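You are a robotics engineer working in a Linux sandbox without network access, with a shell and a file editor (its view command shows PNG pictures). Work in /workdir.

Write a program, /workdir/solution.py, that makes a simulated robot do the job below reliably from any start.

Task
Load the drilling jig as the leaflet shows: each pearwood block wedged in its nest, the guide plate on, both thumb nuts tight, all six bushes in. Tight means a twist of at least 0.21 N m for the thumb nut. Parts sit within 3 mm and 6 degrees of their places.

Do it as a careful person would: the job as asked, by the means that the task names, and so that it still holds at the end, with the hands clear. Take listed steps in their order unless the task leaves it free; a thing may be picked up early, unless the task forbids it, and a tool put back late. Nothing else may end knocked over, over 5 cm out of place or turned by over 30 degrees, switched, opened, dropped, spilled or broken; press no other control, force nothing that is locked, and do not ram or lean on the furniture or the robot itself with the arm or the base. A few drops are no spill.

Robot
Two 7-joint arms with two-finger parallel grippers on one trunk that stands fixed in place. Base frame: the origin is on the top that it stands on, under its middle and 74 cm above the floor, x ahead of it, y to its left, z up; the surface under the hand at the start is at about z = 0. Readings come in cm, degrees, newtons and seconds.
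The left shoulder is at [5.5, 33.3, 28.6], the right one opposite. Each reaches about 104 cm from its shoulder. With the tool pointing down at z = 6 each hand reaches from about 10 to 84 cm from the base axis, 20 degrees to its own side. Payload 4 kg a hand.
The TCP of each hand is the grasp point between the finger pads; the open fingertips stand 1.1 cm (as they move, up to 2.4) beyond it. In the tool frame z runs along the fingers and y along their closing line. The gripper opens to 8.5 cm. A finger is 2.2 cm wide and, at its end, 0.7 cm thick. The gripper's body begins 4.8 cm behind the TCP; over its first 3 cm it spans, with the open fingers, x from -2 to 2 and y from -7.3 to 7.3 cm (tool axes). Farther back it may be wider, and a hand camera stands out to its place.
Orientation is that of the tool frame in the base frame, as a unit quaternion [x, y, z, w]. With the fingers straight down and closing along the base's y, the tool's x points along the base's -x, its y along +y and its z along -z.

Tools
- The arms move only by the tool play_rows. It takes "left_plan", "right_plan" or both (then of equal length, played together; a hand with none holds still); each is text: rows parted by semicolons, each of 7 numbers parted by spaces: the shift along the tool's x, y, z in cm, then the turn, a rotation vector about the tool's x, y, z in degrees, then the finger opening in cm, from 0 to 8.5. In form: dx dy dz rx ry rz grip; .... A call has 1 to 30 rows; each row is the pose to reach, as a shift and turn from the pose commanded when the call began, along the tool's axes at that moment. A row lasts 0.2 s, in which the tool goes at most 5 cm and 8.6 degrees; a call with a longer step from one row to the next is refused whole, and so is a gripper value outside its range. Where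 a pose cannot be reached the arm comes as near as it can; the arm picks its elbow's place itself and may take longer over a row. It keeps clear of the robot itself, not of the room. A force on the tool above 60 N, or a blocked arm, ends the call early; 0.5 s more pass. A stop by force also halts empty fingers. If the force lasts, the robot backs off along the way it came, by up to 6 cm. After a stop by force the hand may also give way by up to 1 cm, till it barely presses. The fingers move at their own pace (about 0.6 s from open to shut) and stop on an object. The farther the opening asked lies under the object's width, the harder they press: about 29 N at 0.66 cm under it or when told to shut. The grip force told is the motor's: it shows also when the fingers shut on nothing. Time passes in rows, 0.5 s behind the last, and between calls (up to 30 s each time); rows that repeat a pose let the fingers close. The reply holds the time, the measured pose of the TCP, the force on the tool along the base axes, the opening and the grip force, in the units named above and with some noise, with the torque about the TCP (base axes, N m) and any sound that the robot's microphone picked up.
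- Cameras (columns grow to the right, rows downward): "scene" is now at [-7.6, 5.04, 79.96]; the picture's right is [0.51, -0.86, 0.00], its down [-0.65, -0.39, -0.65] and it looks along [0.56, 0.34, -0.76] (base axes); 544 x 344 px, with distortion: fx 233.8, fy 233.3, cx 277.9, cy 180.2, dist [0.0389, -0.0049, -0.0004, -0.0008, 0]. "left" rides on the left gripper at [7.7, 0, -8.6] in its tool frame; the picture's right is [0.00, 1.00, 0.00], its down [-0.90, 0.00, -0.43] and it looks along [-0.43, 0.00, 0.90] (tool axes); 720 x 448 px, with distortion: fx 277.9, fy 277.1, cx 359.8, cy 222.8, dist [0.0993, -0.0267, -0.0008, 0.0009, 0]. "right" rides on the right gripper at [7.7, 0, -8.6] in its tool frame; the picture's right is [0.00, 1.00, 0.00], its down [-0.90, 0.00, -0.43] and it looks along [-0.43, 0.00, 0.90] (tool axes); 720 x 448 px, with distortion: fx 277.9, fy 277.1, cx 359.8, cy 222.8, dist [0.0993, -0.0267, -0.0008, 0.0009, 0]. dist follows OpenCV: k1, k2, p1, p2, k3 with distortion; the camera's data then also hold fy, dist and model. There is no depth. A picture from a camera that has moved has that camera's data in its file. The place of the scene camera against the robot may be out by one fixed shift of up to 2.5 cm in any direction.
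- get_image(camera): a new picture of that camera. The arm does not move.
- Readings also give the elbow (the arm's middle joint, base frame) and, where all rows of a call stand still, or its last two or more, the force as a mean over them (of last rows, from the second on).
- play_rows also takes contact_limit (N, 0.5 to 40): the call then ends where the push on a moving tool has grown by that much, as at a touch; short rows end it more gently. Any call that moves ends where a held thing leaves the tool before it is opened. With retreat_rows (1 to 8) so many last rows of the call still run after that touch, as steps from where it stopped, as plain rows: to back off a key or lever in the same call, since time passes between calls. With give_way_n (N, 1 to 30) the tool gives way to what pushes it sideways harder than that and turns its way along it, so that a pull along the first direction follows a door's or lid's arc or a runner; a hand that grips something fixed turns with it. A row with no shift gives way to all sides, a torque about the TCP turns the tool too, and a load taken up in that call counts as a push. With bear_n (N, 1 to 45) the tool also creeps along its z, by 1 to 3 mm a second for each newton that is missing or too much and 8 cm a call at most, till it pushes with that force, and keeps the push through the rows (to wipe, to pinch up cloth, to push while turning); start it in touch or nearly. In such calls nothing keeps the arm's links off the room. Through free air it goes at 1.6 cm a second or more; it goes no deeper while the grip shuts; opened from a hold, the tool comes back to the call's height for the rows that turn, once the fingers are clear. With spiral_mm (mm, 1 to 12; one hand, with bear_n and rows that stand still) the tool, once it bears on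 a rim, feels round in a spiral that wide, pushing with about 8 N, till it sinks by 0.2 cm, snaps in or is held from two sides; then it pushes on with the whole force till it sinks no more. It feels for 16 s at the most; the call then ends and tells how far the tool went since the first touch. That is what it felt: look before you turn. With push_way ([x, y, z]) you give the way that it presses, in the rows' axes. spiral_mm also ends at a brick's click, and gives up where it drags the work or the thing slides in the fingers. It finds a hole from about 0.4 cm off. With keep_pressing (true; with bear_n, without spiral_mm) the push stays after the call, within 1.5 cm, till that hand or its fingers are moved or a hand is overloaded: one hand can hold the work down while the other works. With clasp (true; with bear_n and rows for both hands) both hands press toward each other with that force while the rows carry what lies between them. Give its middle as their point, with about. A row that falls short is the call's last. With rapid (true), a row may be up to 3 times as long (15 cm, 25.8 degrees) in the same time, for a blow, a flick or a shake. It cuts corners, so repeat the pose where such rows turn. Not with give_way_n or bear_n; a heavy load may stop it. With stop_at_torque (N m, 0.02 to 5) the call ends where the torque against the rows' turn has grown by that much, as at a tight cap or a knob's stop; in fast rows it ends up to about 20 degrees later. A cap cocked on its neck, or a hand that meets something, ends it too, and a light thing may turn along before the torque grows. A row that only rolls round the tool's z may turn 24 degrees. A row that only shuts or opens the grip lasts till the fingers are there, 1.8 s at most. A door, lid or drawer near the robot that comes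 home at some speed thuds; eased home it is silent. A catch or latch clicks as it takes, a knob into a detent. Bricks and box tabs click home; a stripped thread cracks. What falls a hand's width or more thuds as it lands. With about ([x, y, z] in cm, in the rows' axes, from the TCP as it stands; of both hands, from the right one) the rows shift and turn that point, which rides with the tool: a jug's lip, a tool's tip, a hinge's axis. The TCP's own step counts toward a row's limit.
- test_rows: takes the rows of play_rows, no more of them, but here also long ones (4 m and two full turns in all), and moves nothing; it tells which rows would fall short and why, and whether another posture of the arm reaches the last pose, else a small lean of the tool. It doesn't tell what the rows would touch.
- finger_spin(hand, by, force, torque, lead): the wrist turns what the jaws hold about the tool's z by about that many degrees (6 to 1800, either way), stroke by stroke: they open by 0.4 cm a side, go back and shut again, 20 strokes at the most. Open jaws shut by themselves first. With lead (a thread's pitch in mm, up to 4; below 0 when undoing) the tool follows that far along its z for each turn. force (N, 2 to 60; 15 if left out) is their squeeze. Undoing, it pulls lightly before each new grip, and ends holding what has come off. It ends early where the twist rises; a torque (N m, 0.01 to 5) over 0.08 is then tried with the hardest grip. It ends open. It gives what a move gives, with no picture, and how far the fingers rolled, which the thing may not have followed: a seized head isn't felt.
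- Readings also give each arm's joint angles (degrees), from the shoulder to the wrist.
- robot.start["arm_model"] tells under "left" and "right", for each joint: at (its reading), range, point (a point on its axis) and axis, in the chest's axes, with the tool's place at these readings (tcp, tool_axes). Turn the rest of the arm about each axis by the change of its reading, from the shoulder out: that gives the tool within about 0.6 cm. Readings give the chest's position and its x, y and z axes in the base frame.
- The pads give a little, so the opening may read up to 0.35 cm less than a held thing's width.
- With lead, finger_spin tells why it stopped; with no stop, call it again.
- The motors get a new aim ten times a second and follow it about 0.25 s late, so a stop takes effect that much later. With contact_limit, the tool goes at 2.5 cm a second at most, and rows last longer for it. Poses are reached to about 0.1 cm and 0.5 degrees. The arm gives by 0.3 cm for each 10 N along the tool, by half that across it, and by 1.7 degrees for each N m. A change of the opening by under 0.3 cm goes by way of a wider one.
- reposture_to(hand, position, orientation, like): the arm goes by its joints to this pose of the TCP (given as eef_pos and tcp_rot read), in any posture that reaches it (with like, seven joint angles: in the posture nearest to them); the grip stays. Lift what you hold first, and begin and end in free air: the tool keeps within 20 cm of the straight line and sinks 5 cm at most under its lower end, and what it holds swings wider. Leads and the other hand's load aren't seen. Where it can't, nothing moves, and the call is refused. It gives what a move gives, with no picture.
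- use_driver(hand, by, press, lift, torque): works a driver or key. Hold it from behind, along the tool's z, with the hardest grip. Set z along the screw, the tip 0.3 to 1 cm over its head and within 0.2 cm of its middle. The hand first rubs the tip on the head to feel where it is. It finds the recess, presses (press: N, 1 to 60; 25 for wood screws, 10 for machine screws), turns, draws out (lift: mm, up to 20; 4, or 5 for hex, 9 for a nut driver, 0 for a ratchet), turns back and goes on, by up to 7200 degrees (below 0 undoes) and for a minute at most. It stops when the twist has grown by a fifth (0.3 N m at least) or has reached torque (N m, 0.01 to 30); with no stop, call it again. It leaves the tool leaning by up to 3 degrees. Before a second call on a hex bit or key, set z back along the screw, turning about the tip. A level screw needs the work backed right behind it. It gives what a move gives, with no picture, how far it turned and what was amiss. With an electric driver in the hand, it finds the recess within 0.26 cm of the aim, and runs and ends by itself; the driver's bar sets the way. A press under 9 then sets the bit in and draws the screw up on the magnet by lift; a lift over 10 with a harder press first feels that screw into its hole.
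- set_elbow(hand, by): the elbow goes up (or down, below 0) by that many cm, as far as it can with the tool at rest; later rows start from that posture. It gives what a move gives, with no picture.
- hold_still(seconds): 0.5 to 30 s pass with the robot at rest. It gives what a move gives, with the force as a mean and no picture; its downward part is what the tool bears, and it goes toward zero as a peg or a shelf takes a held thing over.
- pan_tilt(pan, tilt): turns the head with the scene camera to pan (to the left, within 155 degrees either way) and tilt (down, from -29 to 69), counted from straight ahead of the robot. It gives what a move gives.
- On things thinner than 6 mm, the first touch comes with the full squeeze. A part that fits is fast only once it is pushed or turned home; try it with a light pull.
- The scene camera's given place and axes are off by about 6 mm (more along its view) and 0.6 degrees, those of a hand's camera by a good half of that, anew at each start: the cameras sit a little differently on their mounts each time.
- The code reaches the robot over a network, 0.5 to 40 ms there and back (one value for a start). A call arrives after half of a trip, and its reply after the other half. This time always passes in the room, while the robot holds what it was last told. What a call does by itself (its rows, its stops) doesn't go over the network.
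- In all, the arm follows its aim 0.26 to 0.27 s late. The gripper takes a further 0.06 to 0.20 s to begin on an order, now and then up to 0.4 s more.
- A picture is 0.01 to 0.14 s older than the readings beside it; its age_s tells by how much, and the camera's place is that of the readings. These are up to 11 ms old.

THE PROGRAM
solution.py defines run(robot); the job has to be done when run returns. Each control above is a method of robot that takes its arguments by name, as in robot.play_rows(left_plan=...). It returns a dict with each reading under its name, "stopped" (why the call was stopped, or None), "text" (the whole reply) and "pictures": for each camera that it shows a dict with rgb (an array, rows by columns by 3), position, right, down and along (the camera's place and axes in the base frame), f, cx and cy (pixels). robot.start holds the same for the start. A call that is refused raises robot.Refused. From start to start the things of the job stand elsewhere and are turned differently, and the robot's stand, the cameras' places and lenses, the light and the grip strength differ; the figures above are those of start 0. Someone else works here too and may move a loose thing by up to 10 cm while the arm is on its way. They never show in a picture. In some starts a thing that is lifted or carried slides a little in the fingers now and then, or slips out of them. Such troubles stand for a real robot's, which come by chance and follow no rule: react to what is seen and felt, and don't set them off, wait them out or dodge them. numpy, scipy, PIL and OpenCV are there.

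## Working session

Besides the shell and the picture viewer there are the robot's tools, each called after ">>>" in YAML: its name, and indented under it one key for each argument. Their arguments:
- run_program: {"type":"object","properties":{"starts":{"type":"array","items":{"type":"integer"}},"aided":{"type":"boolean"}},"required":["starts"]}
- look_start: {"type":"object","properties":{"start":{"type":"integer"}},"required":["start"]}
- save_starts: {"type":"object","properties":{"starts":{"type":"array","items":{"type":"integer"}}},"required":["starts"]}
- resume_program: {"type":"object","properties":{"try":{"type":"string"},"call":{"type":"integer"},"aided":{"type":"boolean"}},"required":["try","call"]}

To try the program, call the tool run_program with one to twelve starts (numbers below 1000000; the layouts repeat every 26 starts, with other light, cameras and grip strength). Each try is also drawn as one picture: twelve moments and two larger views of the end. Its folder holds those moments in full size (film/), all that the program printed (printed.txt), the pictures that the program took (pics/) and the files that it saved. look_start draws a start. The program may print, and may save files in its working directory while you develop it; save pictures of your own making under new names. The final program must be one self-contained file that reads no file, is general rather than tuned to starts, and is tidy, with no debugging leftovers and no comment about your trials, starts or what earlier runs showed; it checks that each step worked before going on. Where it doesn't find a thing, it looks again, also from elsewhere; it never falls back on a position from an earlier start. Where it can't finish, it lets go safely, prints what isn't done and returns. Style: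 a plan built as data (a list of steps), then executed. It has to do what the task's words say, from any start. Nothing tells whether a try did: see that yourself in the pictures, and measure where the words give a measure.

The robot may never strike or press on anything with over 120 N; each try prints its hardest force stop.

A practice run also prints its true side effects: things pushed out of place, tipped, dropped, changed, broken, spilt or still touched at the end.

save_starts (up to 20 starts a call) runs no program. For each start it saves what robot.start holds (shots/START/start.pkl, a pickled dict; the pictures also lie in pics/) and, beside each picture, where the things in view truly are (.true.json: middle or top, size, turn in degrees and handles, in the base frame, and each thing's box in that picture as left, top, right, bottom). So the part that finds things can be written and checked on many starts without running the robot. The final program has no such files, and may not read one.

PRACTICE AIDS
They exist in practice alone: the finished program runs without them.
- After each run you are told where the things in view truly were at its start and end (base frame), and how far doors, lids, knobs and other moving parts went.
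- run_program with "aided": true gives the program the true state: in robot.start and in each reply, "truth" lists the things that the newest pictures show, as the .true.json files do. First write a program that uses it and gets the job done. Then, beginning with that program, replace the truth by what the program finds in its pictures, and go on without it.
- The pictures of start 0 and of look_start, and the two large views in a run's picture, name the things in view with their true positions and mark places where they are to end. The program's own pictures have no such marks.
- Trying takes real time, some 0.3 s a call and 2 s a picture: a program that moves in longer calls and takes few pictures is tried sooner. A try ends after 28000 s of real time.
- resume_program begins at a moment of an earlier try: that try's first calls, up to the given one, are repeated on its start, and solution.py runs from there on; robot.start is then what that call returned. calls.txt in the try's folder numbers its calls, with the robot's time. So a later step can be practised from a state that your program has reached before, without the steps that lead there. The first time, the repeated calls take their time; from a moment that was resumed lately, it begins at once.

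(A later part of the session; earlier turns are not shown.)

```bash
cd /workdir && cat src/d_find.py src/c_fit.py
```

```text
# ---------------------------------------------------------------- finding things

# For each part: log(green/red), log(blue/green) and log brightness against the bench, and their spreads.
COLOURS = {
    'block': ((-0.49, -0.53, -0.4), (0.11, 0.17, 0.9)),
    'wedge': ((0.40, 0.47, -0.6), (0.16, 0.15, 0.9)),
    'nut': ((-0.24, -0.88, -0.3), (0.16, 0.32, 0.9)),
    'large bush': ((0.04, 0.08, -1.0), (0.10, 0.11, 0.5)),
    'small bush': ((0.01, 0.02, -0.2), (0.10, 0.13, 0.9)),
}
OUTLINES = {'block': (1.2, 3.4), 'wedge': (0.4, 2.4), 'nut': (0.8, 1.8),
            'large bush': (1.0, 2.0), 'small bush': (0.6, 1.3)}    # how far from its middle a part's outline runs


def tints(rgb, camera):
    r, g, b = np.moveaxis(np.log((rgb + 4) / (camera.bench + 4).astype(np.float32)), -1, 0)
    return g - r, b - g, (r + g + b) / 3


def colour_match(kind, tint):
    return np.exp(-0.5 * sum(((value - middle) / spread) ** 2 for value, middle, spread in zip(tint, *COLOURS[kind])))


class Grid:
    """A rectangular patch of the bench, in square cells."""

    def __init__(self, low, high, cell):
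        self.low, self.cell = np.array(low[:2], float), cell
        self.shape = tuple(np.ceil((np.array(high[:2]) - self.low) / cell).astype(int))

    def place(self, i, j, z):
        return np.stack(np.broadcast_arrays(self.low[0] + i * self.cell, self.low[1] + j * self.cell, z), -1)

    def points(self, z):
        return self.place(*np.indices(self.shape), z)

    def index(self, points):
        ij = np.clip(np.rint((points[..., :2] - self.low) / self.cell), 0, np.array(self.shape) - 1).astype(int)
        return ij[..., 0], ij[..., 1]


class Overview:
    """Pictures laid flat over the bench, so that they can be compared at any height."""
    PLANE = 1.2

    def __init__(self, views, low, high, kinds):
        self.views, self.grid, self.kinds = views, Grid(low, high, 0.2), list(kinds)
        points = self.grid.points(self.PLANE)
        self.flats = []
        for view in views:
            j, i, columns, rows = cv2.boundingRect(np.uint8(sample(view.clear, view.project(points))))
            if min(rows, columns) > 8:
                self.flats.append((view, (i, j), self.flatten(view, points[i:i + rows, j:j + columns])))

    def flatten(self, view, points):
        uv = view.project(points)
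        rgb = sample(cv2.GaussianBlur(np.float32(view.rgb), (0, 0), 0.7), uv)
        weight = cv2.erode(sample(view.clear, uv), np.ones((3, 3))) * (25 / np.linalg.norm(points - view.eye, axis=2)) ** 2
        size, direction = gradients(rgb)
        size = np.maximum(size - 0.6 * cv2.GaussianBlur(size, (0, 0), 3), 0)
        distinct = size ** 2 / (size ** 2 + 0.02 ** 2)
        tint = tints(rgb, view.camera)
        solid = (cv2.morphologyEx((distinct > 0.4).astype(np.uint8), cv2.MORPH_CLOSE, np.ones((4, 4))) > 0)
        solid |= (np.hypot(*tint[:2]) > 0.2) | (tint[2] < -1.2)
        _, patch = cv2.connectedComponents((~solid).astype(np.uint8), connectivity=4)
        solid |= np.bincount(patch.ravel())[patch] * self.grid.cell ** 2 < 20
        layers = [np.ones_like(size), solid, distinct * np.cos(direction), distinct * np.sin(direction)]
        facing = [distinct * np.maximum(np.cos(direction - k * np.pi / 2), 0) for k in range(4)]
        for kind in self.kinds:
            near, far = np.array(OUTLINES[kind]) / self.grid.cell
            enclosed, n = 0, int(far) + 1
            for k in range(8):
                ray, way = np.zeros((2 * n + 1, 2 * n + 1), np.uint8), turn(EZ, 45 * k)[:2, 0]
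                cv2.line(ray, *(tuple(np.rint(n + r * way).astype(int)) for r in (near, far)), 1)
                enclosed = enclosed + np.sqrt(cv2.dilate(facing[k % 4], ray, borderValue=0)) / 8
            colour = cv2.GaussianBlur(colour_match(kind, tint), (0, 0), 0.25 * (near + far) / 1.5)
            layers.append(colour * enclosed ** (4 if 'bush' in kind else 1))
        return (np.dstack(layers) * weight[..., None]).astype(np.float16)

    def at(self, z):
        """Averages over the pictures, at height z: not bench, edge direction (two layers), and a layer for each kind."""
        total = np.zeros((*self.grid.shape, 4 + len(self.kinds)), np.float32)
        for view, corner, flat in self.flats:
            scale = (view.eye[2] - self.PLANE) / max(view.eye[2] - z, 1)
            i, j = (1 - scale) * (view.eye[:2] - self.grid.low) / self.grid.cell - corner
            total += cv2.warpAffine(np.float32(flat), np.array([[scale, 0, j], [0, scale, i]]),
                                    self.grid.shape[::-1], flags=cv2.INTER_LINEAR | cv2.WARP_INVERSE_MAP)
        return total[..., 1:] / (total[..., :1] + 0.03)

    def peaks(self, scores, count, apart):
        """The best cells of a stack of score maps that lie apart from each other, as (score, layer, i, j)."""
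        best, found = scores.max(0), []
        for _ in range(count):
            i, j = np.unravel_index(best.argmax(), best.shape)
            found.append((best[i, j], scores[:, i, j].argmax(), i, j))
            cv2.circle(best, (int(j), int(i)), round(apart), -1, -1)
        return found

    def large_things(self, kind, count, z=0.0, turned=90):
        """Likely poses of a level thing, from the match of its level edges at each turn."""
        shape = SHAPES[kind]
        level = (np.abs(shape.tangents[:, 2]) < 0.01) & (shape.points[:, 2] >= 0)
        points, tangents = shape.points[level], shape.tangents[level]
        heights = np.round(points[:, 2], 1)
        cell, rows, columns = 2 * self.grid.cell, self.grid.shape[0] // 2, self.grid.shape[1] // 2
        size = [fft.next_fast_len(n + int(shape.radius / cell)) for n in (rows, columns)]
        fields = {}
        for height in np.unique(heights):
            field = cv2.GaussianBlur(self.at(z + height)[..., 1:3], (0, 0), 1.2)[::2, ::2]
            fields[height] = fft.fft2(field[..., 0] + 1j * field[..., 1], size)
        yaws = np.arange(-turned, turned, min(60 / shape.radius ** 1.2, 10))
        scores = np.zeros((len(yaws), rows, columns), np.float32)
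        for k, yaw in enumerate(yaws):
            R, product = turn(EZ, yaw), 0
            ij, along = np.rint(points @ R.T / cell).astype(int), tangents @ R.T
            for height, field in fields.items():
                pattern, m = np.zeros(size, np.complex64), heights == height
                np.add.at(pattern, (ij[m, 0], ij[m, 1]), (along[m, 0] - 1j * along[m, 1]) ** 2)
                product = product + field * fft.fft2(pattern).conj()
            scores[k] = fft.ifft2(product).real[:rows, :columns] / len(points)
        return [Thing(kind, pose(turn(EZ, yaws[k]), self.grid.place(2 * i, 2 * j, z)))
                for _, k, i, j in self.peaks(scores, count, 1.5 / cell)]

    def spots(self, heights, count):
        """For each kind, the places where a part of that kind may have its middle."""
        layers = np.array([self.at(z)[..., 3:].copy() for z in heights])
        return {kind: [(score, self.grid.place(i, j, heights[k]))
                       for score, k, i, j in self.peaks(layers[..., n], count, 0.8 * OUTLINES[kind][1] / self.grid.cell + 2)]
                for n, kind in enumerate(self.kinds)}


def attitudes(kind, resting):
    """The ways a part may be turned: those in which it rests on a level top, or else those in which it leans."""
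    if kind == 'block':
        tilts = [(EX, 0, 90), (EX, 90, 180)] if resting else [(EX, 22, 360), (EX, 45, 360), (EX, 68, 360)]
    elif kind == 'wedge':
        tilts = ([(EY, 0, 180), (EY, 90, 360), (EX, 90, 360), (EY, 180, 180)] if resting else
                 [(axis, tilt, 360) for axis in (EX, EY) for tilt in (25, 60, 120, 155)])
    else:
        tilts = ([(EX, 0, 1), (EX, 90, 360), (EX, 180, 1)] if resting else
                 [(EX, tilt, 360) for tilt in (20, 37, 54, 71, 109, 126, 143, 160)])
    step = 20 if not resting else 30 if kind in ROUND else 15
    return [turn(EZ, yaw) @ turn(axis, tilt) for axis, tilt, period in tilts for yaw in range(0, period, step)]


def best_views(at, views, others, count=4):
    """The nearest pictures that show a place."""
    probes = at + np.array([(0.8, 0, 0.4), (-0.8, 0, 0.4), (0, 0.8, 0.4), (0, -0.8, 0.4)])
    shares = [view.sees(probes, others).mean() for view in views]
    order = np.argsort([np.linalg.norm(view.eye - at) / (share + 0.01) for view, share in zip(views, shares)])
    return [views[k] for k in order[:count] if shares[k] > 0.3]


def match(kind, at, turns, views, others, levels):
    """Tries each turn of a part at all places near `at`; returns the parts so placed, best first."""
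    steps = np.arange(-1, 1.01, 0.2)
    places = at + np.stack(np.meshgrid(steps, steps, np.arange(-1.2, 1.21, 0.2)), -1).reshape(-1, 3)
    tables = []
    for view in views:
        shrink = 2 if np.linalg.norm(view.eye - at) < 19 else 1
        strength = view.strength(shrink)
        moves = np.rint((view.project(places) - view.project(at)) / shrink).astype(np.int32)
        moves, which = np.unique(moves[:, 1] * strength.shape[2] + moves[:, 0], return_inverse=True)
        tables.append((view, shrink, strength, moves, which))
    parts = []
    for R in turns:
        part, total, count = Thing(kind, pose(R, at)), np.zeros(len(places)), 20
        for view, shrink, strength, moves, which in tables:
            points, tangents = view.edges(part, others)
            uv, normal = view.normals(carry(part.T, points[::2]), tangents[::2] @ R.T)
            u, v = np.rint((uv.T + 0.5) / shrink - 0.5).astype(np.int32)
            k = np.rint(np.arctan2(normal[:, 1], normal[:, 0]) * 8 / np.pi).astype(np.int32) % 8
            cells = (k * strength.shape[1] + v) * strength.shape[2] + u
            total += strength.take(moves[:, None] + cells, mode='clip').sum(1)[which] / 255
            count += len(cells)
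        bottom = places[:, 2] - part.shape.depth(R)
        total *= (bottom > -0.3) * np.where(np.abs(bottom[:, None] - levels).min(1) < 0.21, 1, 0.8)
        for other in others if kind != 'nut' else ():
            total *= other.distance(places + 0.5 * R[:, 2] * (kind in ROUND)) > 0.2
        part.T, part.score = pose(R, places[total.argmax()]), total.max() / count
        parts.append(part)
    return sorted(parts, key=by_score, reverse=True)


def colour_share(part, views, others):
    """How well the pictures show the part's colour where it is thought to be."""
    points = carry(part.T, 0.75 * part.shape.skin[::7])
    values = [colour_match(part.kind, tints(sample(view.rgb, view.project(points[view.sees(points, others)])), view.camera))
              for view in views]
    return np.concatenate(values).sum() / (1 + sum(map(len, values)))


def in_the_way(at, views, things):
    """The things that may hide something near a place."""
    probes = at + np.array(list(itertools.product((-2, 0, 2), (-2, 0, 2), (-1, 1))), float)
    return [thing for thing in things if any(thing.hides(probes, view.eye, 0.8).any() for view in views)]


def weigh(part, views, others, hold=FREE):
    """Fits the part, and weighs the fit by its colour and by the amount of evidence."""
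    fit(part, views, others, (3, 2, 1.5), hold)
    part.score *= colour_share(part, views, others) ** 0.4 * part.seen / (part.seen + 25)
    return part


def rate(part, views, others, hold=FREE):
    """Fits a loose part, and also weighs whether it could lie so."""
    skin = weigh(part, views, others, hold).skin()[::2]
    gaps = np.min([skin[:, 2]] + [thing.distance(skin) for thing in others], axis=0)
    in_hole = (part.kind in ROUND and part.T[2, 2] > 0.45) & (part.shape.skin[::2, 2] < -0.15) & (skin[:, 2] > 0)
    sunk = np.mean(~in_hole & (gaps < (-0.6 if part.kind == 'nut' else -0.25)))
    afloat = np.clip(gaps[skin[:, 2] < skin[:, 2].min() + 0.4].min() - 0.2, 0, 0.6)
    part.score *= np.exp(-4 * sunk - 0.7 * afloat)
    return part


def levels_near(kind, at, things):
    """The heights on which a part near `at` may rest; a round one may sit in a hole."""
    levels = [0.0]
    for thing in things:
        skin = thing.skin()
        heights, counts = np.unique(skin[np.linalg.norm((skin - at)[:, :2], axis=1) < 1.3, 2].round(2), return_counts=True)
        levels += list(heights[counts > 14])
    return np.array(levels + [level - ROUND[kind] for level in levels if kind in ROUND and level > 1.2])


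def polish(part, views, others):
    """The part shifted and tipped, step by step, for as long as it suits the pictures better."""
    steps = np.diag([0.35, 0.35, 0.35, 0.25, 0.25, 0.25])
    for _ in range(5):
        best = max((rate(Thing(part.kind, nudged(part.T, step)), views, others) for step in (*steps, *-steps)), key=by_score)
        if best.score < 1.03 * part.score:
            break
        part = best
    return part


def identify(kind, at, views, things, thorough=False):
    """The pose of a part near `at` that suits the pictures best, or None if they do not show the place."""
    views = best_views(at, views, things)
    if not views:
        return None
    others = in_the_way(at, views, things)
    levels = levels_near(kind, at, others)
    guesses = [rate(part, views, others) for part in match(kind, at, attitudes(kind, True), views, others, levels)[:3]]
    if thorough:
        guesses += [rate(part, views, others) for part in match(kind, at, attitudes(kind, False), views, others, levels)[:12]]
        guesses = sorted(guesses, key=by_score)[-3:]
        guesses.append(rate(Thing(kind, guesses[-1].T @ pose(turn(EY, 180))), views, others))
        if max(map(by_score, guesses)) < 0.5:
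            guesses = [polish(part, views, others) for part in guesses]
    return levelled(max(guesses, key=by_score), views, others, levels)


def refit(part, views, others):
    """The pose near the given one that suits the pictures best, also if the part is a little shifted or tipped."""
    steps = np.diag([0.35, 0.35, 0.35, 0.12, 0.12, 0])[:3 if part.kind == 'plate' else 5]
    fits = [Thing(part.kind, nudged(part.T, step)) for step in (np.zeros(6), *steps, *-steps)]
    for guess in fits:
        fit(guess, views, others, (3, 2, 1.5, 1.5))
    return max(fits, key=lambda guess: guess.score * (1.05 if guess is fits[0] else 1))


def held_pose(kind, held, view):
    """How a part lies between the fingers; it may have slid along the pads or turned about the closing line."""
    pivot, fits = carry(held, 0.5 * EZ * (kind in ROUND)), []
    for slide, pitch in itertools.product((0, 0.3, 0.6, 0.9), (0, -8, 8, -18, 18, -32, 32, -48, 48)):
        R = turn(EY, pitch)
        part = Thing(kind, raised(view.tool @ pose(R, pivot - R @ pivot) @ held, -slide))
        score = fit(part, [view], (), (2.5, 2, 1.5), HELD, in_hand=True)
        doubt = (0.55 if fits[0][0] > 0.2 else 0.7) if pitch else 0.8 if slide else 1
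        fits.append((score * doubt, inverse(view.tool) @ part.T))
    score, seen = max(fits, key=itemgetter(0))
    shift, pitch = (seen - held)[:3, 3] * (1, 0, 1), rotvec(seen[:3, :3] @ held[:3, :3].T)[1]
    if score < 0.22 or (np.linalg.norm(shift) < 0.2 and abs(pitch) < 4):
        return held
    return pose(turn(EY, pitch * (abs(pitch) >= 4)) @ held[:3, :3], held[:3, 3] + shift)


def levelled(part, views, others, levels):
    """The part put flat on what it stands on, if it is nearly so and the pictures agree."""
    R = part.T[:3, :3]
    up = min(RESTS[part.kind], key=lambda up: angle(R @ up, EZ))
    if angle(R @ up, EZ) > 12:
        return part
    R = swing(R @ up, EZ) @ R
    heights = np.r_[levels + part.shape.depth(R), part.at[2]]
    z = heights[(np.abs(heights - part.at[2]) + np.r_[0 * levels, 0.25]).argmin()]
    flat = rate(Thing(part.kind, pose(R, (*part.at[:2], z))), views, others, hold=ON_BENCH)
    return flat if flat.score > 0.88 * part.score else part


# ---------------------------------------------------------------- pictures and edge fitting

def sample(image, uv):
    """The image's values at an array of pixel positions."""
    flat = uv.reshape(-1, 2).astype(np.float32)
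    n = len(flat)
    flat = np.pad(flat, ((0, -n % 512 if n else 512), (0, 0))).reshape(-1, 512, 2)
    values = cv2.remap(np.float32(image), flat, None, cv2.INTER_LINEAR, borderMode=cv2.BORDER_REPLICATE)
    return values.reshape(-1, *image.shape[2:])[:n].reshape(uv.shape[:-1] + image.shape[2:])


def gradients(rgb):
    """The edges' size (relative change per pixel) and twice the angle of their normal."""
    dx, dy = (cv2.Scharr(rgb, cv2.CV_32F, *order, scale=1 / 32) for order in ((1, 0), (0, 1)))
    a, b = (dx * dx - dy * dy).mean(2), (2 * dx * dy).mean(2)
    return np.hypot(a, b) ** 0.5 / (rgb.mean(2) + 75), np.arctan2(b, a)


class Camera:
    """What all pictures of the hand camera share: its place on the hand and the bench's colour in it."""

    def __init__(self):
        self.error = np.zeros(6)
        self.bench = np.full(3, 150.0)

    @property
    def error(self):
        return self._error

    @error.setter
    def error(self, error):
        self._error, self.mount = error, MOUNT @ nudged(np.eye(4), error)


class View:
    def __init__(self, picture, opening, camera):
        self.camera = camera
        self.rgb = cv2.GaussianBlur(np.uint8(picture['rgb']), (0, 0), 0.6)
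        u, _, vt = np.linalg.svd(np.array([picture['right'], picture['down'], picture['along']], float).T)
        self.tool = pose(u @ vt, picture['position']) @ inverse(MOUNT)
        self.focal = np.array([picture['f'], picture.get('fy', picture['f'])])
        self.centre = np.array([picture['cx'], picture['cy']])
        self.dist = np.array(picture.get('dist', np.zeros(5)), float)
        self.size = np.array(self.rgb.shape[1::-1])
        self.hand = Thing('hand', self.tool, hand_shape(opening, with_camera=False))

    @property
    def T(self):
        return self.tool @ self.camera.mount

    @property
    def eye(self):
        return self.T[:3, 3]

    @cached_property
    def clear(self):
        """One where the hand does not cover the picture."""
        mask = np.zeros(self.rgb.shape[:2], np.uint8)
        mask[3:-3, 3:-3] = 1
        lattice = np.array(list(itertools.product((-1, 0, 1), repeat=3)))
        for box in self.hand.shape.boxes:
            uv = self.project(carry(self.tool, box[:3] + lattice * (box[3:] + 0.2)))
            cv2.fillConvexPoly(mask, cv2.convexHull(np.round(uv).astype(np.int32)), 0)
        return mask

    @lru_cache(maxsize=8)
    def strength(self, shrink):
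        """How near each pixel of the shrunk picture is to an edge, for eight directions of the edge's normal."""
        size, direction = gradients(cv2.resize(np.float32(self.rgb), tuple(self.size // shrink), interpolation=cv2.INTER_AREA))
        size = size * (size > 0.75 * cv2.dilate(size, np.ones((2, 2))))
        distinct, maps = size ** 2 / (size ** 2 + 0.02 ** 2), []
        for k in range(8):
            match = np.float32(distinct * np.maximum(np.cos(direction - k * np.pi / 4), 0) ** 2)
            maps.append(np.uint8(127.5 * cv2.GaussianBlur(match + cv2.dilate(match, np.ones((3, 3))), (0, 0), 0.6)))
        return np.array(maps)

    def project(self, points):
        """Pixel positions; points far outside the field of view land outside the picture."""
        T = self.T
        q = (points - T[:3, 3]) @ T[:3, :3]
        depth = np.maximum(q[..., 2], 1e-3)
        x, y = q[..., 0] / depth, q[..., 1] / depth
        k1, k2, p1, p2, k3 = self.dist
        rr = np.minimum(x * x + y * y, 2.4)
        gain = 1 + rr * (k1 + rr * (k2 + rr * k3))
        xy = np.clip(x * y, -2, 2)
        u = x * gain + 2 * p1 * xy + p2 * (rr + 2 * np.minimum(x * x, 2.4))
        v = y * gain + 2 * p2 * xy + p1 * (rr + 2 * np.minimum(y * y, 2.4))
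        return np.clip(np.stack([u, v], -1), -9, 9) * self.focal + self.centre

    def inside(self, uv, border=4):
        return ((uv > border) & (uv < self.size - 1 - border)).all(-1)

    def sees(self, points, things=(), in_hand=False):
        """Which points are in the picture and hidden neither by the hand nor by the things."""
        uv = self.project(points)
        seen = self.inside(uv) if in_hand else sample(self.clear, uv) > 0.99
        for thing, grow in [(self.hand, -0.06)] * in_hand + [(t, -0.02) for t in things]:
            if seen.any():
                seen[seen] = ~thing.hides(points[seen], self.eye, grow)
        return seen

    def edges(self, thing, others=(), in_hand=False):
        """The thing's visible edge points and tangents, in its own frame."""
        points, tangents = thing.shape.outline(carry(inverse(thing.T), self.eye))
        placed = carry(thing.T, points)
        seen = self.sees(placed, [thing, *others], in_hand)
        seen &= np.abs((unit(placed - self.eye) * (tangents @ thing.T[:3, :3].T)).sum(1)) < 0.97
        return points[seen], tangents[seen]

    def normals(self, points, tangents):
        uv = self.project(points)
        along = unit(self.project(points + 0.02 * tangents) - uv)
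        return uv, along[..., ::-1] * (-1, 1)

    def find_edges(self, uv, normal, window):
        """Looks along each normal for an edge: its offset in pixels and how distinct it is (0 to 1)."""
        offsets = np.arange(-window - 1.5, window + 1.51, 0.5)
        line = uv[:, None] + offsets[:, None] * normal[:, None]
        along = normal[:, None, ::-1] * (-1, 1)
        strip = sample(self.rgb, np.array([line - along, line, line + along]))
        profile = sum(strip) / 3
        level = 1.5 + 0.02 * profile.mean(2)[:, 1:-1]
        across = np.sqrt(((profile[:, 2:] - profile[:, :-2]) ** 2).mean(2)) / level
        lengthwise = np.sqrt(((strip[2] - strip[0])[:, 1:-1] ** 2).mean(2)) / (2 * level)
        before, here, after = across[:, :-2], across[:, 1:-1], across[:, 2:]
        offsets = offsets[2:-2]
        clear = np.maximum(here - 1.2 * lengthwise[:, 1:-1], 0)
        merit = (here >= before) * (here > after) * np.sqrt(clear) * np.exp(-0.8 * (offsets / window) ** 2)
        pick = np.arange(len(uv)), merit.argmax(1)
        bend = np.minimum(before[pick] - 2 * here[pick] + after[pick], -1e-6)
        offset = offsets[pick[1]] + np.clip(0.25 * (before[pick] - after[pick]) / bend, -0.3, 0.3)
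        return offset, (merit[pick] > 0) * clear[pick] ** 2 / (clear[pick] ** 2 + 1)


FREE = np.array([0.1, 0.1, 0.1, 1, 1, 1])          # weights that hold a pose to its first guess
FIXED = np.full(6, 1e9)
ON_BENCH = np.array([0.1, 0.1, 1e7, 1e9, 1e9, 1])
HELD = np.array([2e3, 2e3, 30, 1e4, 1e4, 1e4])
MOUNT_WEIGHT = np.array([10, 10, 10, 3e4, 3e4, 3e4])


def fit(thing, views, others=(), windows=(5, 3, 2, 1.5), hold=FREE, in_hand=False, with_mount=False):
    """Moves the thing (and, if asked, the camera's mount) till its edges lie on the pictures' edges.

    Sets and returns the share of its visible edges that the pictures bear out."""
    moved = np.zeros(6)
    thing.score = thing.seen = 0
    for stage, window in enumerate(windows):
        if stage in (0, len(windows) // 2):
            edges = [view.edges(thing, others, in_hand) for view in views]
        matches = []
        for view, (points, tangents) in zip(views, edges):
            if len(points) > 3:
                uv, normal = view.normals(carry(thing.T, points), tangents @ thing.T[:3, :3].T)
                offset, weight = view.find_edges(uv, normal, window)
                matches.append((view, points, uv + offset[:, None] * normal, normal, weight))
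        if not matches:
            return 0
        weight = np.concatenate([m[4] for m in matches])
        for _ in range(3):
            rows, misses = [], []
            for view, points, target, normal, _ in matches:
                placed = carry(thing.T, points)
                q = (placed - view.eye) @ view.T[:3, :3]
                g = np.c_[normal, -(normal * q[:, :2]).sum(1) / q[:, 2]] * (view.focal[0] / q[:, 2:])
                gw = g @ view.T[:3, :3].T
                rows.append(np.c_[gw, np.cross(placed - thing.at, gw), -g, -np.cross(q, g)])
                misses.append(((target - view.project(placed)) * normal).sum(1))
            n = 12 if with_mount else 6
            J, miss = np.vstack(rows)[:, :n], np.concatenate(misses)
            w = weight / (1 + (miss / (0.35 * window)) ** 2)
            prior = np.r_[hold, MOUNT_WEIGHT][:n]
            offset = np.r_[moved, views[0].camera.error][:n]
            step = np.linalg.solve(J.T @ (J * w[:, None]) + np.diag(prior), J.T @ (w * miss) - prior * offset)
            thing.T = nudged(thing.T, step)
            moved += step[:6]
            if with_mount:
                views[0].camera.error = views[0].camera.error + step[6:]
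    thing.seen = len(miss)
    thing.score = float(np.mean(weight * np.exp(-0.5 * (miss / 0.8) ** 2)))
    return thing.score


def calibrate(thing, views, others=()):
    """Fits a thing on the bench and the camera's mount together. Since such a fit may settle on the wrong edges,
    it is begun from many guesses of the mount."""
    camera = views[0].camera
    start, error, fits = thing.T, camera.error, []
    for offset in itertools.product((0, -0.45, 0.45), repeat=3):
        thing.T, camera.error = start, error + np.r_[offset, 0, 0, 0]
        fit(thing, views, others, (10, 8, 6, 4, 3, 2, 1.5, 1.5), ON_BENCH, with_mount=True)
        fits.append((thing.score, thing.T, camera.error))
    thing.score, thing.T, camera.error = max(fits, key=itemgetter(0))
```

```bash
cd /workdir && cat src/g_grasp.py src/b_models.py
```

```text
# ---------------------------------------------------------------- choosing a grip

PAD_HALF, PAD_LENGTH = 0.95, 3.5    # the part of a finger's pad that can be counted on
RELEASE = 0.4                       # how far the fingers open to let go
NO_POSES = np.zeros((0, 4, 4)), np.zeros(0), np.zeros(0)


@dataclass
class Grip:
    held: np.ndarray     # the part's pose in the tool's frame
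    width: float
    opening: float       # on the way down to the part
    target: np.ndarray   # where the part is to go


def square_up(part):
    """Spins a round part about its axis so that its x lies level."""
    z = part.T[:3, 2]
    x = unit(np.cross(EZ, z) if abs(z[2]) < 0.998 else np.cross(EY, z))
    part.T = pose(np.c_[x, np.cross(z, x), z], part.at)


def gripping_faces(part):
    """For each direction in which the fingers can close on a part: its width, the points that a pad may meet
    and the length or area that each of them stands for. All in the part's frame."""
    if part.kind in ROUND:
        _, _, z, radius, half = part.shape.rods[0]
        line = np.outer(z + half * np.arange(-0.95, 1, 0.1), EZ)
        return [(turn(EZ, yaw)[:, 0], 2 * radius, line, half / 10) for yaw in range(0, 180, 15)]
    middle, half = part.shape.boxes[0].reshape(2, 3)
    faces = []
    for k in {'block': (0, 1, 2), 'wedge': (0, 1), 'plate': (0,)}[part.kind]:
        steps = [[0] if n == k else np.arange(0.06 - min(h, 4), min(h, 4), 0.125) for n, h in enumerate(half)]
        faces.append((np.eye(3)[k], 2 * half[k], middle + np.stack(np.meshgrid(*steps), -1).reshape(-1, 3), 0.125 ** 2))
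    return faces


def hand_poses(part):
    """The poses in which the hand can hold a part as it lies, their merits and the widths between the pads."""
    R_part, poses, merits, widths = part.T[:3, :3], [], [], []
    for axis, width, contact, share in gripping_faces(part):
        closing = R_part @ axis
        if abs(closing[2]) > (0.15 if part.kind in ROUND else 0.4):
            continue
        down = unit(closing * closing[2] - EZ)
        own = R_part @ (EZ if axis[2] == 0 else EX)
        aligned = wrap(np.degrees(np.arctan2(np.cross(down, own) @ closing, down @ own)), 10)
        for sign, tilt in itertools.product((1, -1), aligned + np.arange(-60, 61, 10)):
            z = turn(closing, tilt) @ down
            R = np.c_[np.cross(sign * closing, z), sign * closing, z]
            across, _, along = (contact @ R_part.T @ R).T
            offset, depth = (a.reshape(-1, 1) for a in np.meshgrid(np.arange(-1.8, 1.81, 0.3),
                                                                   along.min() + np.arange(0.5, 3, 0.15)))
            covered = (np.abs(across - offset) < PAD_HALF) & (along < depth - 0.1) & (along > depth - PAD_LENGTH)
            count = covered.sum(1)
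            hold = count * share / 1.1 if part.kind in ROUND else np.sqrt(count * share) / 1.4
            centre = covered @ np.c_[across, along] / np.maximum(count, 1)[:, None]
            overhang = np.abs(centre @ (R[:, ::2].T @ np.cross(closing, EZ)))
            merit = (np.minimum(hold, 1) - 0.2 * np.abs(centre[:, 0] - offset[:, 0]) - 0.02 * (depth[:, 0] - along.min())
                     - (0.3 if part.kind == 'plate' else 0.05) * overhang)
            keep = hold > 0.45
            hands = np.tile(pose(R), (keep.sum(), 1, 1))
            hands[:, :3, 3] = part.at + offset[keep] * R[:, 0] + (depth[keep] - fingertip(width)) * z
            poses.append(hands), merits.append(merit[keep]), widths.append(np.full(keep.sum(), width))
    if not poses:
        return NO_POSES
    return np.concatenate(poses), np.concatenate(merits), np.concatenate(widths)


def pinching_poses(part):
    """The same for a part that lies too awkwardly for that: the pads may meet any two of its faces, anywhere."""
    skin, found = part.skin() - part.at, []
    yaws = bearing(part.T[:3, np.abs(part.T[2, :3]).argmin()]) + np.arange(0, 360, 15)
    for yaw, cant, tilt in itertools.product(yaws, range(-36, 37, 6), (0, 25, -25)):
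        R = turn(EZ, yaw) @ turn(EX, cant) @ turn(EY, tilt) @ DOWN
        local = skin @ R
        for offset in np.arange(np.ceil(local[:, 0].min()), local[:, 0].max(), 0.5):
            swath = local[np.abs(local[:, 0] - offset) < 1.1]
            low, high = swath[:, 1].min(), swath[:, 1].max()
            near, far = (swath[(np.abs(swath[:, 1] - side) < 0.15) & (np.abs(swath[:, 0] - offset) < 0.8), ::2]
                         for side in (low, high))
            if not (0.9 < high - low < 6 and len(near) and len(far)):
                continue
            facing = np.sum(np.linalg.norm(near[:, None] - far, axis=2).min(1) < 0.25)
            for bite in (0.4, 0.6, 0.9) if facing > 5 else ():
                depth = max(near[:, 1].min(), far[:, 1].min()) + bite
                hand = pose(R, part.at + R @ (offset, (low + high) / 2, depth - fingertip(high - low)))
                found.append((hand, bite + min(facing, 15) / 15 - 0.1 * abs(offset), high - low))
    return tuple(map(np.array, zip(*found))) or NO_POSES


@dataclass
class Targets:
    """Poses in which a part may be put down, and how the hand may stand there."""
    poses: np.ndarray
    costs: np.ndarray
    ways: callable = hand_poses    # gives the poses in which the hand may take the part
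    lean: float = 62
    gap: float = 0.12
    off_axis: float = np.inf
    across: tuple = (0, 0, 0)    # the direction along which the fingers had best close, as long as that is worth


def tightness(room):
    """What it costs when the fingers have only so much room."""
    return np.where(room < 0, np.inf, np.interp(room, (0, 0.1, 0.2, 0.3, 0.5), (1.0, 0.55, 0.25, 0.12, 0)))


def way_in(terrain, hand, width):
    """The opening with which the hand best comes down round a part, and the room that it then has on either side."""
    best = (-1, width)
    for slack in (0.6, 0.35, 0.2):
        if slack > best[0]:
            best = max(best, (min(slack, terrain.room(hand, [width + 2 * slack], 0.12)), width + 2 * slack))
    return min(best[0], terrain.room(hand, [width], 0.12)), best[1]


def best_target(arm, terrain, held, width, targets, beat=-np.inf):
    """The target that suits the hand best with the part held so: its merit (at most zero) and its pose."""
    hands = targets.poses @ inverse(held)
    fine = (lean_of(hands) < targets.lean) & (np.abs(hands[:, 2, 1]) < 0.1) & (abs(held[0, 3]) < targets.off_axis)
    hands, poses, best = hands[fine], targets.poses[fine], None
    merits = arm.comfort(hands) - targets.costs[fine]
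    merits += np.abs(hands[:, :3, 1] @ targets.across) - np.linalg.norm(targets.across)
    for k in np.argsort(-merits):
        if merits[k] <= beat:
            break
        merit = merits[k] - 0.5 * tightness(terrain.room(hands[k], [width, width + RELEASE / 2], targets.gap))
        if merit > beat:
            beat, best = merit + 0.02, poses[k]
    return beat, best


def choose_grip(arm, terrain, part, targets, least_room):
    """The best way to take a part from where it lies to one of the targets, or None."""
    if part.kind in ROUND:
        square_up(part)
    hands, merits, widths = targets.ways(part)
    merits = merits + arm.comfort(hands)
    ups = np.unique(targets.poses[:, 2, :3].round(3), axis=0) @ part.T[:3, :3].T
    lean = np.degrees(np.arccos(np.clip(-hands[:, :3, 2] @ ups.T, -1, 1)))
    lean = np.where(np.abs(hands[:, :3, 1] @ ups.T) < 0.1, lean, 180).min(1, initial=180)
    keep = np.isfinite(merits) & (lean < targets.lean)
    hands, merits, widths, lean = hands[keep], merits[keep], widths[keep], lean[keep]
    room = terrain.tip_room(hands, widths)
    bounds = np.where(room >= least_room, merits - lean_cost(lean) - tightness(room), -np.inf)
    beat, best, outcomes = -np.inf, None, {}
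    for k in np.argsort(-bounds):
        if bounds[k] <= beat + 0.04:
            break
        held = inverse(hands[k]) @ part.T
        key = ((held[:3, 2:] if part.kind in ROUND else held).round(2) + 0.0).tobytes()
        if merits[k] + outcomes.get(key, 0) <= beat:
            continue
        room, opening = way_in(terrain, hands[k], widths[k])
        merit = merits[k] - tightness(room)
        if room >= least_room and merit + outcomes.get(key, 0) > beat:
            outcomes[key], target = best_target(arm, terrain, held, widths[k], targets, beat - merit)
            if target is not None:
                beat, best = merit + outcomes[key], Grip(held, widths[k], opening, target)
    return best


def resting_targets(part, spots, ups, ways=hand_poses):
    """The part set on the bench with one of these directions up; where the fingers are in the way, just above it.

    A part on its side is best laid across the arm's way, because from there it can always be stood up."""
    poses, costs = [], []
    for up in ups:
        R = swing(up, EZ)
        z = part.shape.depth(R)
        stands = part.kind != 'block' and up[2] > 0.9
        yaws = range(0, 360, 180 if part.kind == 'plate' else 30)
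        for (n, spot), yaw, fall in itertools.product(enumerate(spots), yaws, [0] if stands else [0, 0.3, 0.6]):
            T = pose(turn(EZ, yaw) @ R, (z + fall) * EZ)
            poses.append(spot @ T)
            askew = max(abs(T[0, 2]) - 0.4, 0) * (part.kind not in ('block', 'plate'))
            costs.append((0.3 if part.kind == 'plate' else 0.05) * n + 0.6 * fall + 1.5 * askew)
    return Targets(np.array(poses), np.array(costs), ways=ways)


# ---------------------------------------------------------------- the kit and the hand (cm)

# The jig's frame lies on the bench midway between the studs; x points away from the label.
STUD_Y, SHOULDER_Z, STUD_TOP = 14.0, 6.05, 8.1
POCKET_X = (-3.98, 1.57)
NESTS = ((8.5, 1.35, 1.2), (3.2, 2.3, 3.1), (-3.2, 2.3, 3.1), (-8.5, 1.35, 1.2))    # y, half width, floor
NEST_DEPTH, BLOCK_TOP = 1.2, 5.7
NUT_LEAD = 1.25    # mm
SMALL_HOLES, LARGE_HOLES = (4.45, 1.95, -1.95, -4.45), (8.5, -8.5)


def jig_shape():
    s = Shape(0.5)
    s.box(-5.9, 3.4, -16.5, 16.5, 0, 0.8, edges=False)
    s.loft(rectangle(-5.9, 3.4, -16.5, 16.5, 0.8))
    x0, x1 = POCKET_X
    for y, half, floor in NESTS:
        outer, rim = (-4.72, 2.33, y - half - 0.68, y + half + 0.68), floor + NEST_DEPTH
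        s.box(*outer, 0.7, floor, edges=False)
        s.box(outer[0], x0, *outer[2:], 0.7, rim, edges=False)
        s.box(x1, outer[1], *outer[2:], 0.7, rim, edges=False)
        s.box(*outer[:3], y - half, 0.7, rim, edges=False)
        s.box(*outer[:2], y + half, outer[3], 0.7, rim, edges=False)
        s.loft(rectangle(*outer, 0.8), rectangle(*outer, rim))
        s.loft(rectangle(x0, x1, y - half, y + half, rim))
    for y in (STUD_Y, -STUD_Y):
        s.rod(0, y, 0.9, 0.8, SHOULDER_Z, rims=(False, True))
        s.rod(0, y, 0.4, SHOULDER_Z, STUD_TOP, rims=(False, False))
    return s.finish()


def plate_shape():
    s = Shape(0.3)
    s.box(-1.9, 1.9, -15.8, 15.8, -0.5, 0.5)
    for holes, radius in ((SMALL_HOLES, 0.53), (LARGE_HOLES, 1.13), ((STUD_Y, -STUD_Y), 0.48)):
        for y in holes:
            s.ring(0, y, 0.5, radius)
    return s.finish()


def board_shape(length, width, height, pegs=()):
    s = Shape(0.4)
    s.box(-length / 2, length / 2, -width / 2, width / 2, 0, height, edges=False)
    s.loft(rectangle(-length / 2, length / 2, -width / 2, width / 2, height))
    for x, y in pegs:
        s.rod(x, y, 0.8, height, height + 0.45, rims=(False, False))
        s.rod(x, y, 0.35, height, height + 1.4, rims=(False, False))
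    return s.finish()


def stand_shape():
    """The plate's rest, about the middle of the plate that lies on it."""
    s = Shape()
    s.box(-0.8, 0.8, -11, 11, -1.7, -1.2, edges=False)
    for y in (-11, 11):
        s.box(-2.7, 2.7, y - 0.7, y + 0.7, -1.7, -0.5, edges=False)
    return s.finish()


def leaflet_shape():
    """An easel about the middle of its front edge; x points to its back."""
    s = Shape(0.8)
    for z in np.arange(0, 26.5, 1.5):
        s.box((z + 1.5) * 0.57, z * 0.57 + 2.5, -20.8, 20.8, z, z + 1.5, edges=False)
    s.box(0.3, 19.3, -20.8, 20.8, 0, 0.1, edges=False)
    s.line(np.array([0, -21, 0.1]), np.array([0, 21, 0.1]))
    for y in (-21, 21):
        s.line(np.array([0, y, 0.1]), np.array([19.3, y, 0.1]))
        s.line(np.array([0, y, 0.1]), np.array([15.1, y, 26.5]))
    return s.finish(0.5)


def headed_shape(head, head_height, shank, shank_height, bore):
    """A bush or a nut about its middle, with z toward the head."""
    s = Shape(0.2)
    top = (head_height + shank_height) / 2
    s.rod(0, 0, head, top - head_height, top)
    s.rod(0, 0, shank, -top, top - head_height, rims=(True, False))
    s.ring(0, 0, top, bore)
    s.ring(0, 0, -top, bore)
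    return s.finish()


def block_shape():
    s = Shape(0.3)
    s.box(-2.25, 2.25, -2.25, 2.25, -1.3, 1.3)
    return s.finish()


def wedge_shape():
    """The wedge about its middle: x across its thickness, z toward its head."""
    s = Shape(0.2)
    s.box(-0.5, 0.5, -1.2, 1.2, -1.5, 2.0, edges=False)
    s.box(-0.3, 0.3, -1.2, 1.2, -2.0, -1.4, edges=False)
    s.loft(rectangle(-0.3, 0.3, -1.2, 1.2, -2.0), rectangle(-0.5, 0.5, -1.2, 1.2, -1.5),
           rectangle(-0.5, 0.5, -1.2, 1.2, 2.0))
    return s.finish()


def foot_shape():
    s = Shape()
    s.rod(0, 0, 5.4, 0, 8, rims=(False, False))
    return s.finish(1.0)


SHAPES = {
    'jig': jig_shape(), 'plate': plate_shape(), 'block': block_shape(), 'wedge': wedge_shape(),
    'small bush': headed_shape(0.8, 1.2, 0.5, 1.0, 0.2),
    'large bush': headed_shape(1.5, 1.2, 1.1, 1.0, 0.78),
    'nut': headed_shape(1.4, 1.0, 0.9, 0.5, 0.45),
    'nut board': board_shape(19, 10, 1.8, pegs=((7.1, 2.5), (7.1, -2.5))),
    'slot board': board_shape(8.8, 8.2, 1.8), 'stand': stand_shape(), 'leaflet': leaflet_shape(), 'foot': foot_shape(),
}
KIT = {'block': 4, 'wedge': 4, 'nut': 2, 'large bush': 2, 'small bush': 4}
ROUND = {'nut': 0.5, 'small bush': 1.0, 'large bush': 1.0}    # with the length that may sit in a hole

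AXES = [sign * axis for axis in (EZ, EX, EY) for sign in (1, -1)]
ROUND_RESTS = [EZ, -EZ] + [turn(EZ, yaw)[:, 0] for yaw in range(0, 360, 5)]
RESTS = {'block': AXES, 'wedge': AXES, 'plate': AXES[:2],    # which of a part's directions may point up at rest
         'nut': ROUND_RESTS, 'small bush': ROUND_RESTS, 'large bush': ROUND_RESTS}


def fingertip(opening):
    """How far the fingertips stand beyond the TCP."""
    return np.sqrt(5.71 ** 2 - (opening / 2 - 0.5) ** 2) - 3.28


def hand_shape(opening, with_camera=True):
    s = Shape()
    tip, gap = fingertip(opening), opening / 2
    for side in (-1, 1):
        for half, y0, y1, z0, z1 in ((1.1, gap, gap + 0.7, tip - 3.8, tip),
                                     (0.8, gap + 0.7, gap + 1.3, tip - 3.8, tip - 0.55),
                                     (1.4, gap, gap + 1.9, tip - 4.4, tip - 3.7),
                                     (1.5, gap, gap + 3.3, tip - 5.6, tip - 4.3),
                                     (1.9, max(gap - 2.6, 0), max(gap + 3.3, 4.8), -7, tip - 5.6),
                                     (1.9, 0, max(gap + 3.3, 6.5), -9.4, -4.9)):
            s.box(-half, half, side * y0, side * y1, z0, z1, edges=False)
    if with_camera:
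        s.box(-5.4, 3.8, -3.8, 3.8, -14, -8.4, edges=False)
        s.box(3.8, 10.1, -1.5, 1.5, -14, -8.4, edges=False)
        s.box(-4.7, 8.5, -4.7, 4.7, -32, -13, edges=False)
    return s


@lru_cache(maxsize=None)
def hand_skin(opening):
    """Points on the hand, in the tool's frame: the farther from the fingertips, the coarser and the farther out."""
    skins = []
    for box in hand_shape(opening).boxes:
        back = fingertip(opening) - box[2] - box[5]
        piece = Shape()
        piece.boxes = (box + np.r_[0, 0, 0, 1, 1, 1] * 0.04 * max(back - 1, 0))[None]
        skins.append(piece.finish(0.3 + 0.1 * back).skin)
    return np.vstack(skins)


MOUNT = pose(turn(EY, -25.5) @ turn(EZ, 90), (7.7, 0, -8.68))    # the camera in the tool's frame


by_score = attrgetter('score')


class Thing:
    def __init__(self, kind, T, shape=None):
        self.kind, self.T, self.shape = kind, T, shape or SHAPES[kind]
        self.score, self.seen = 0.0, 0    # how well, and at how many edge points, the pictures bear it out
        self.tries, self.place, self.tight, self.harmless_at = 0, None, False, None

    @property
    def at(self):
        return self.T[:3, 3]

    def skin(self):
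        return carry(self.T, self.shape.skin)

    def distance(self, points):
        return self.shape.distance(carry(inverse(self.T), points))

    def hides(self, points, eye, grow):
        back = inverse(self.T)
        return self.shape.hides(carry(back, points), carry(back, eye), grow)
```

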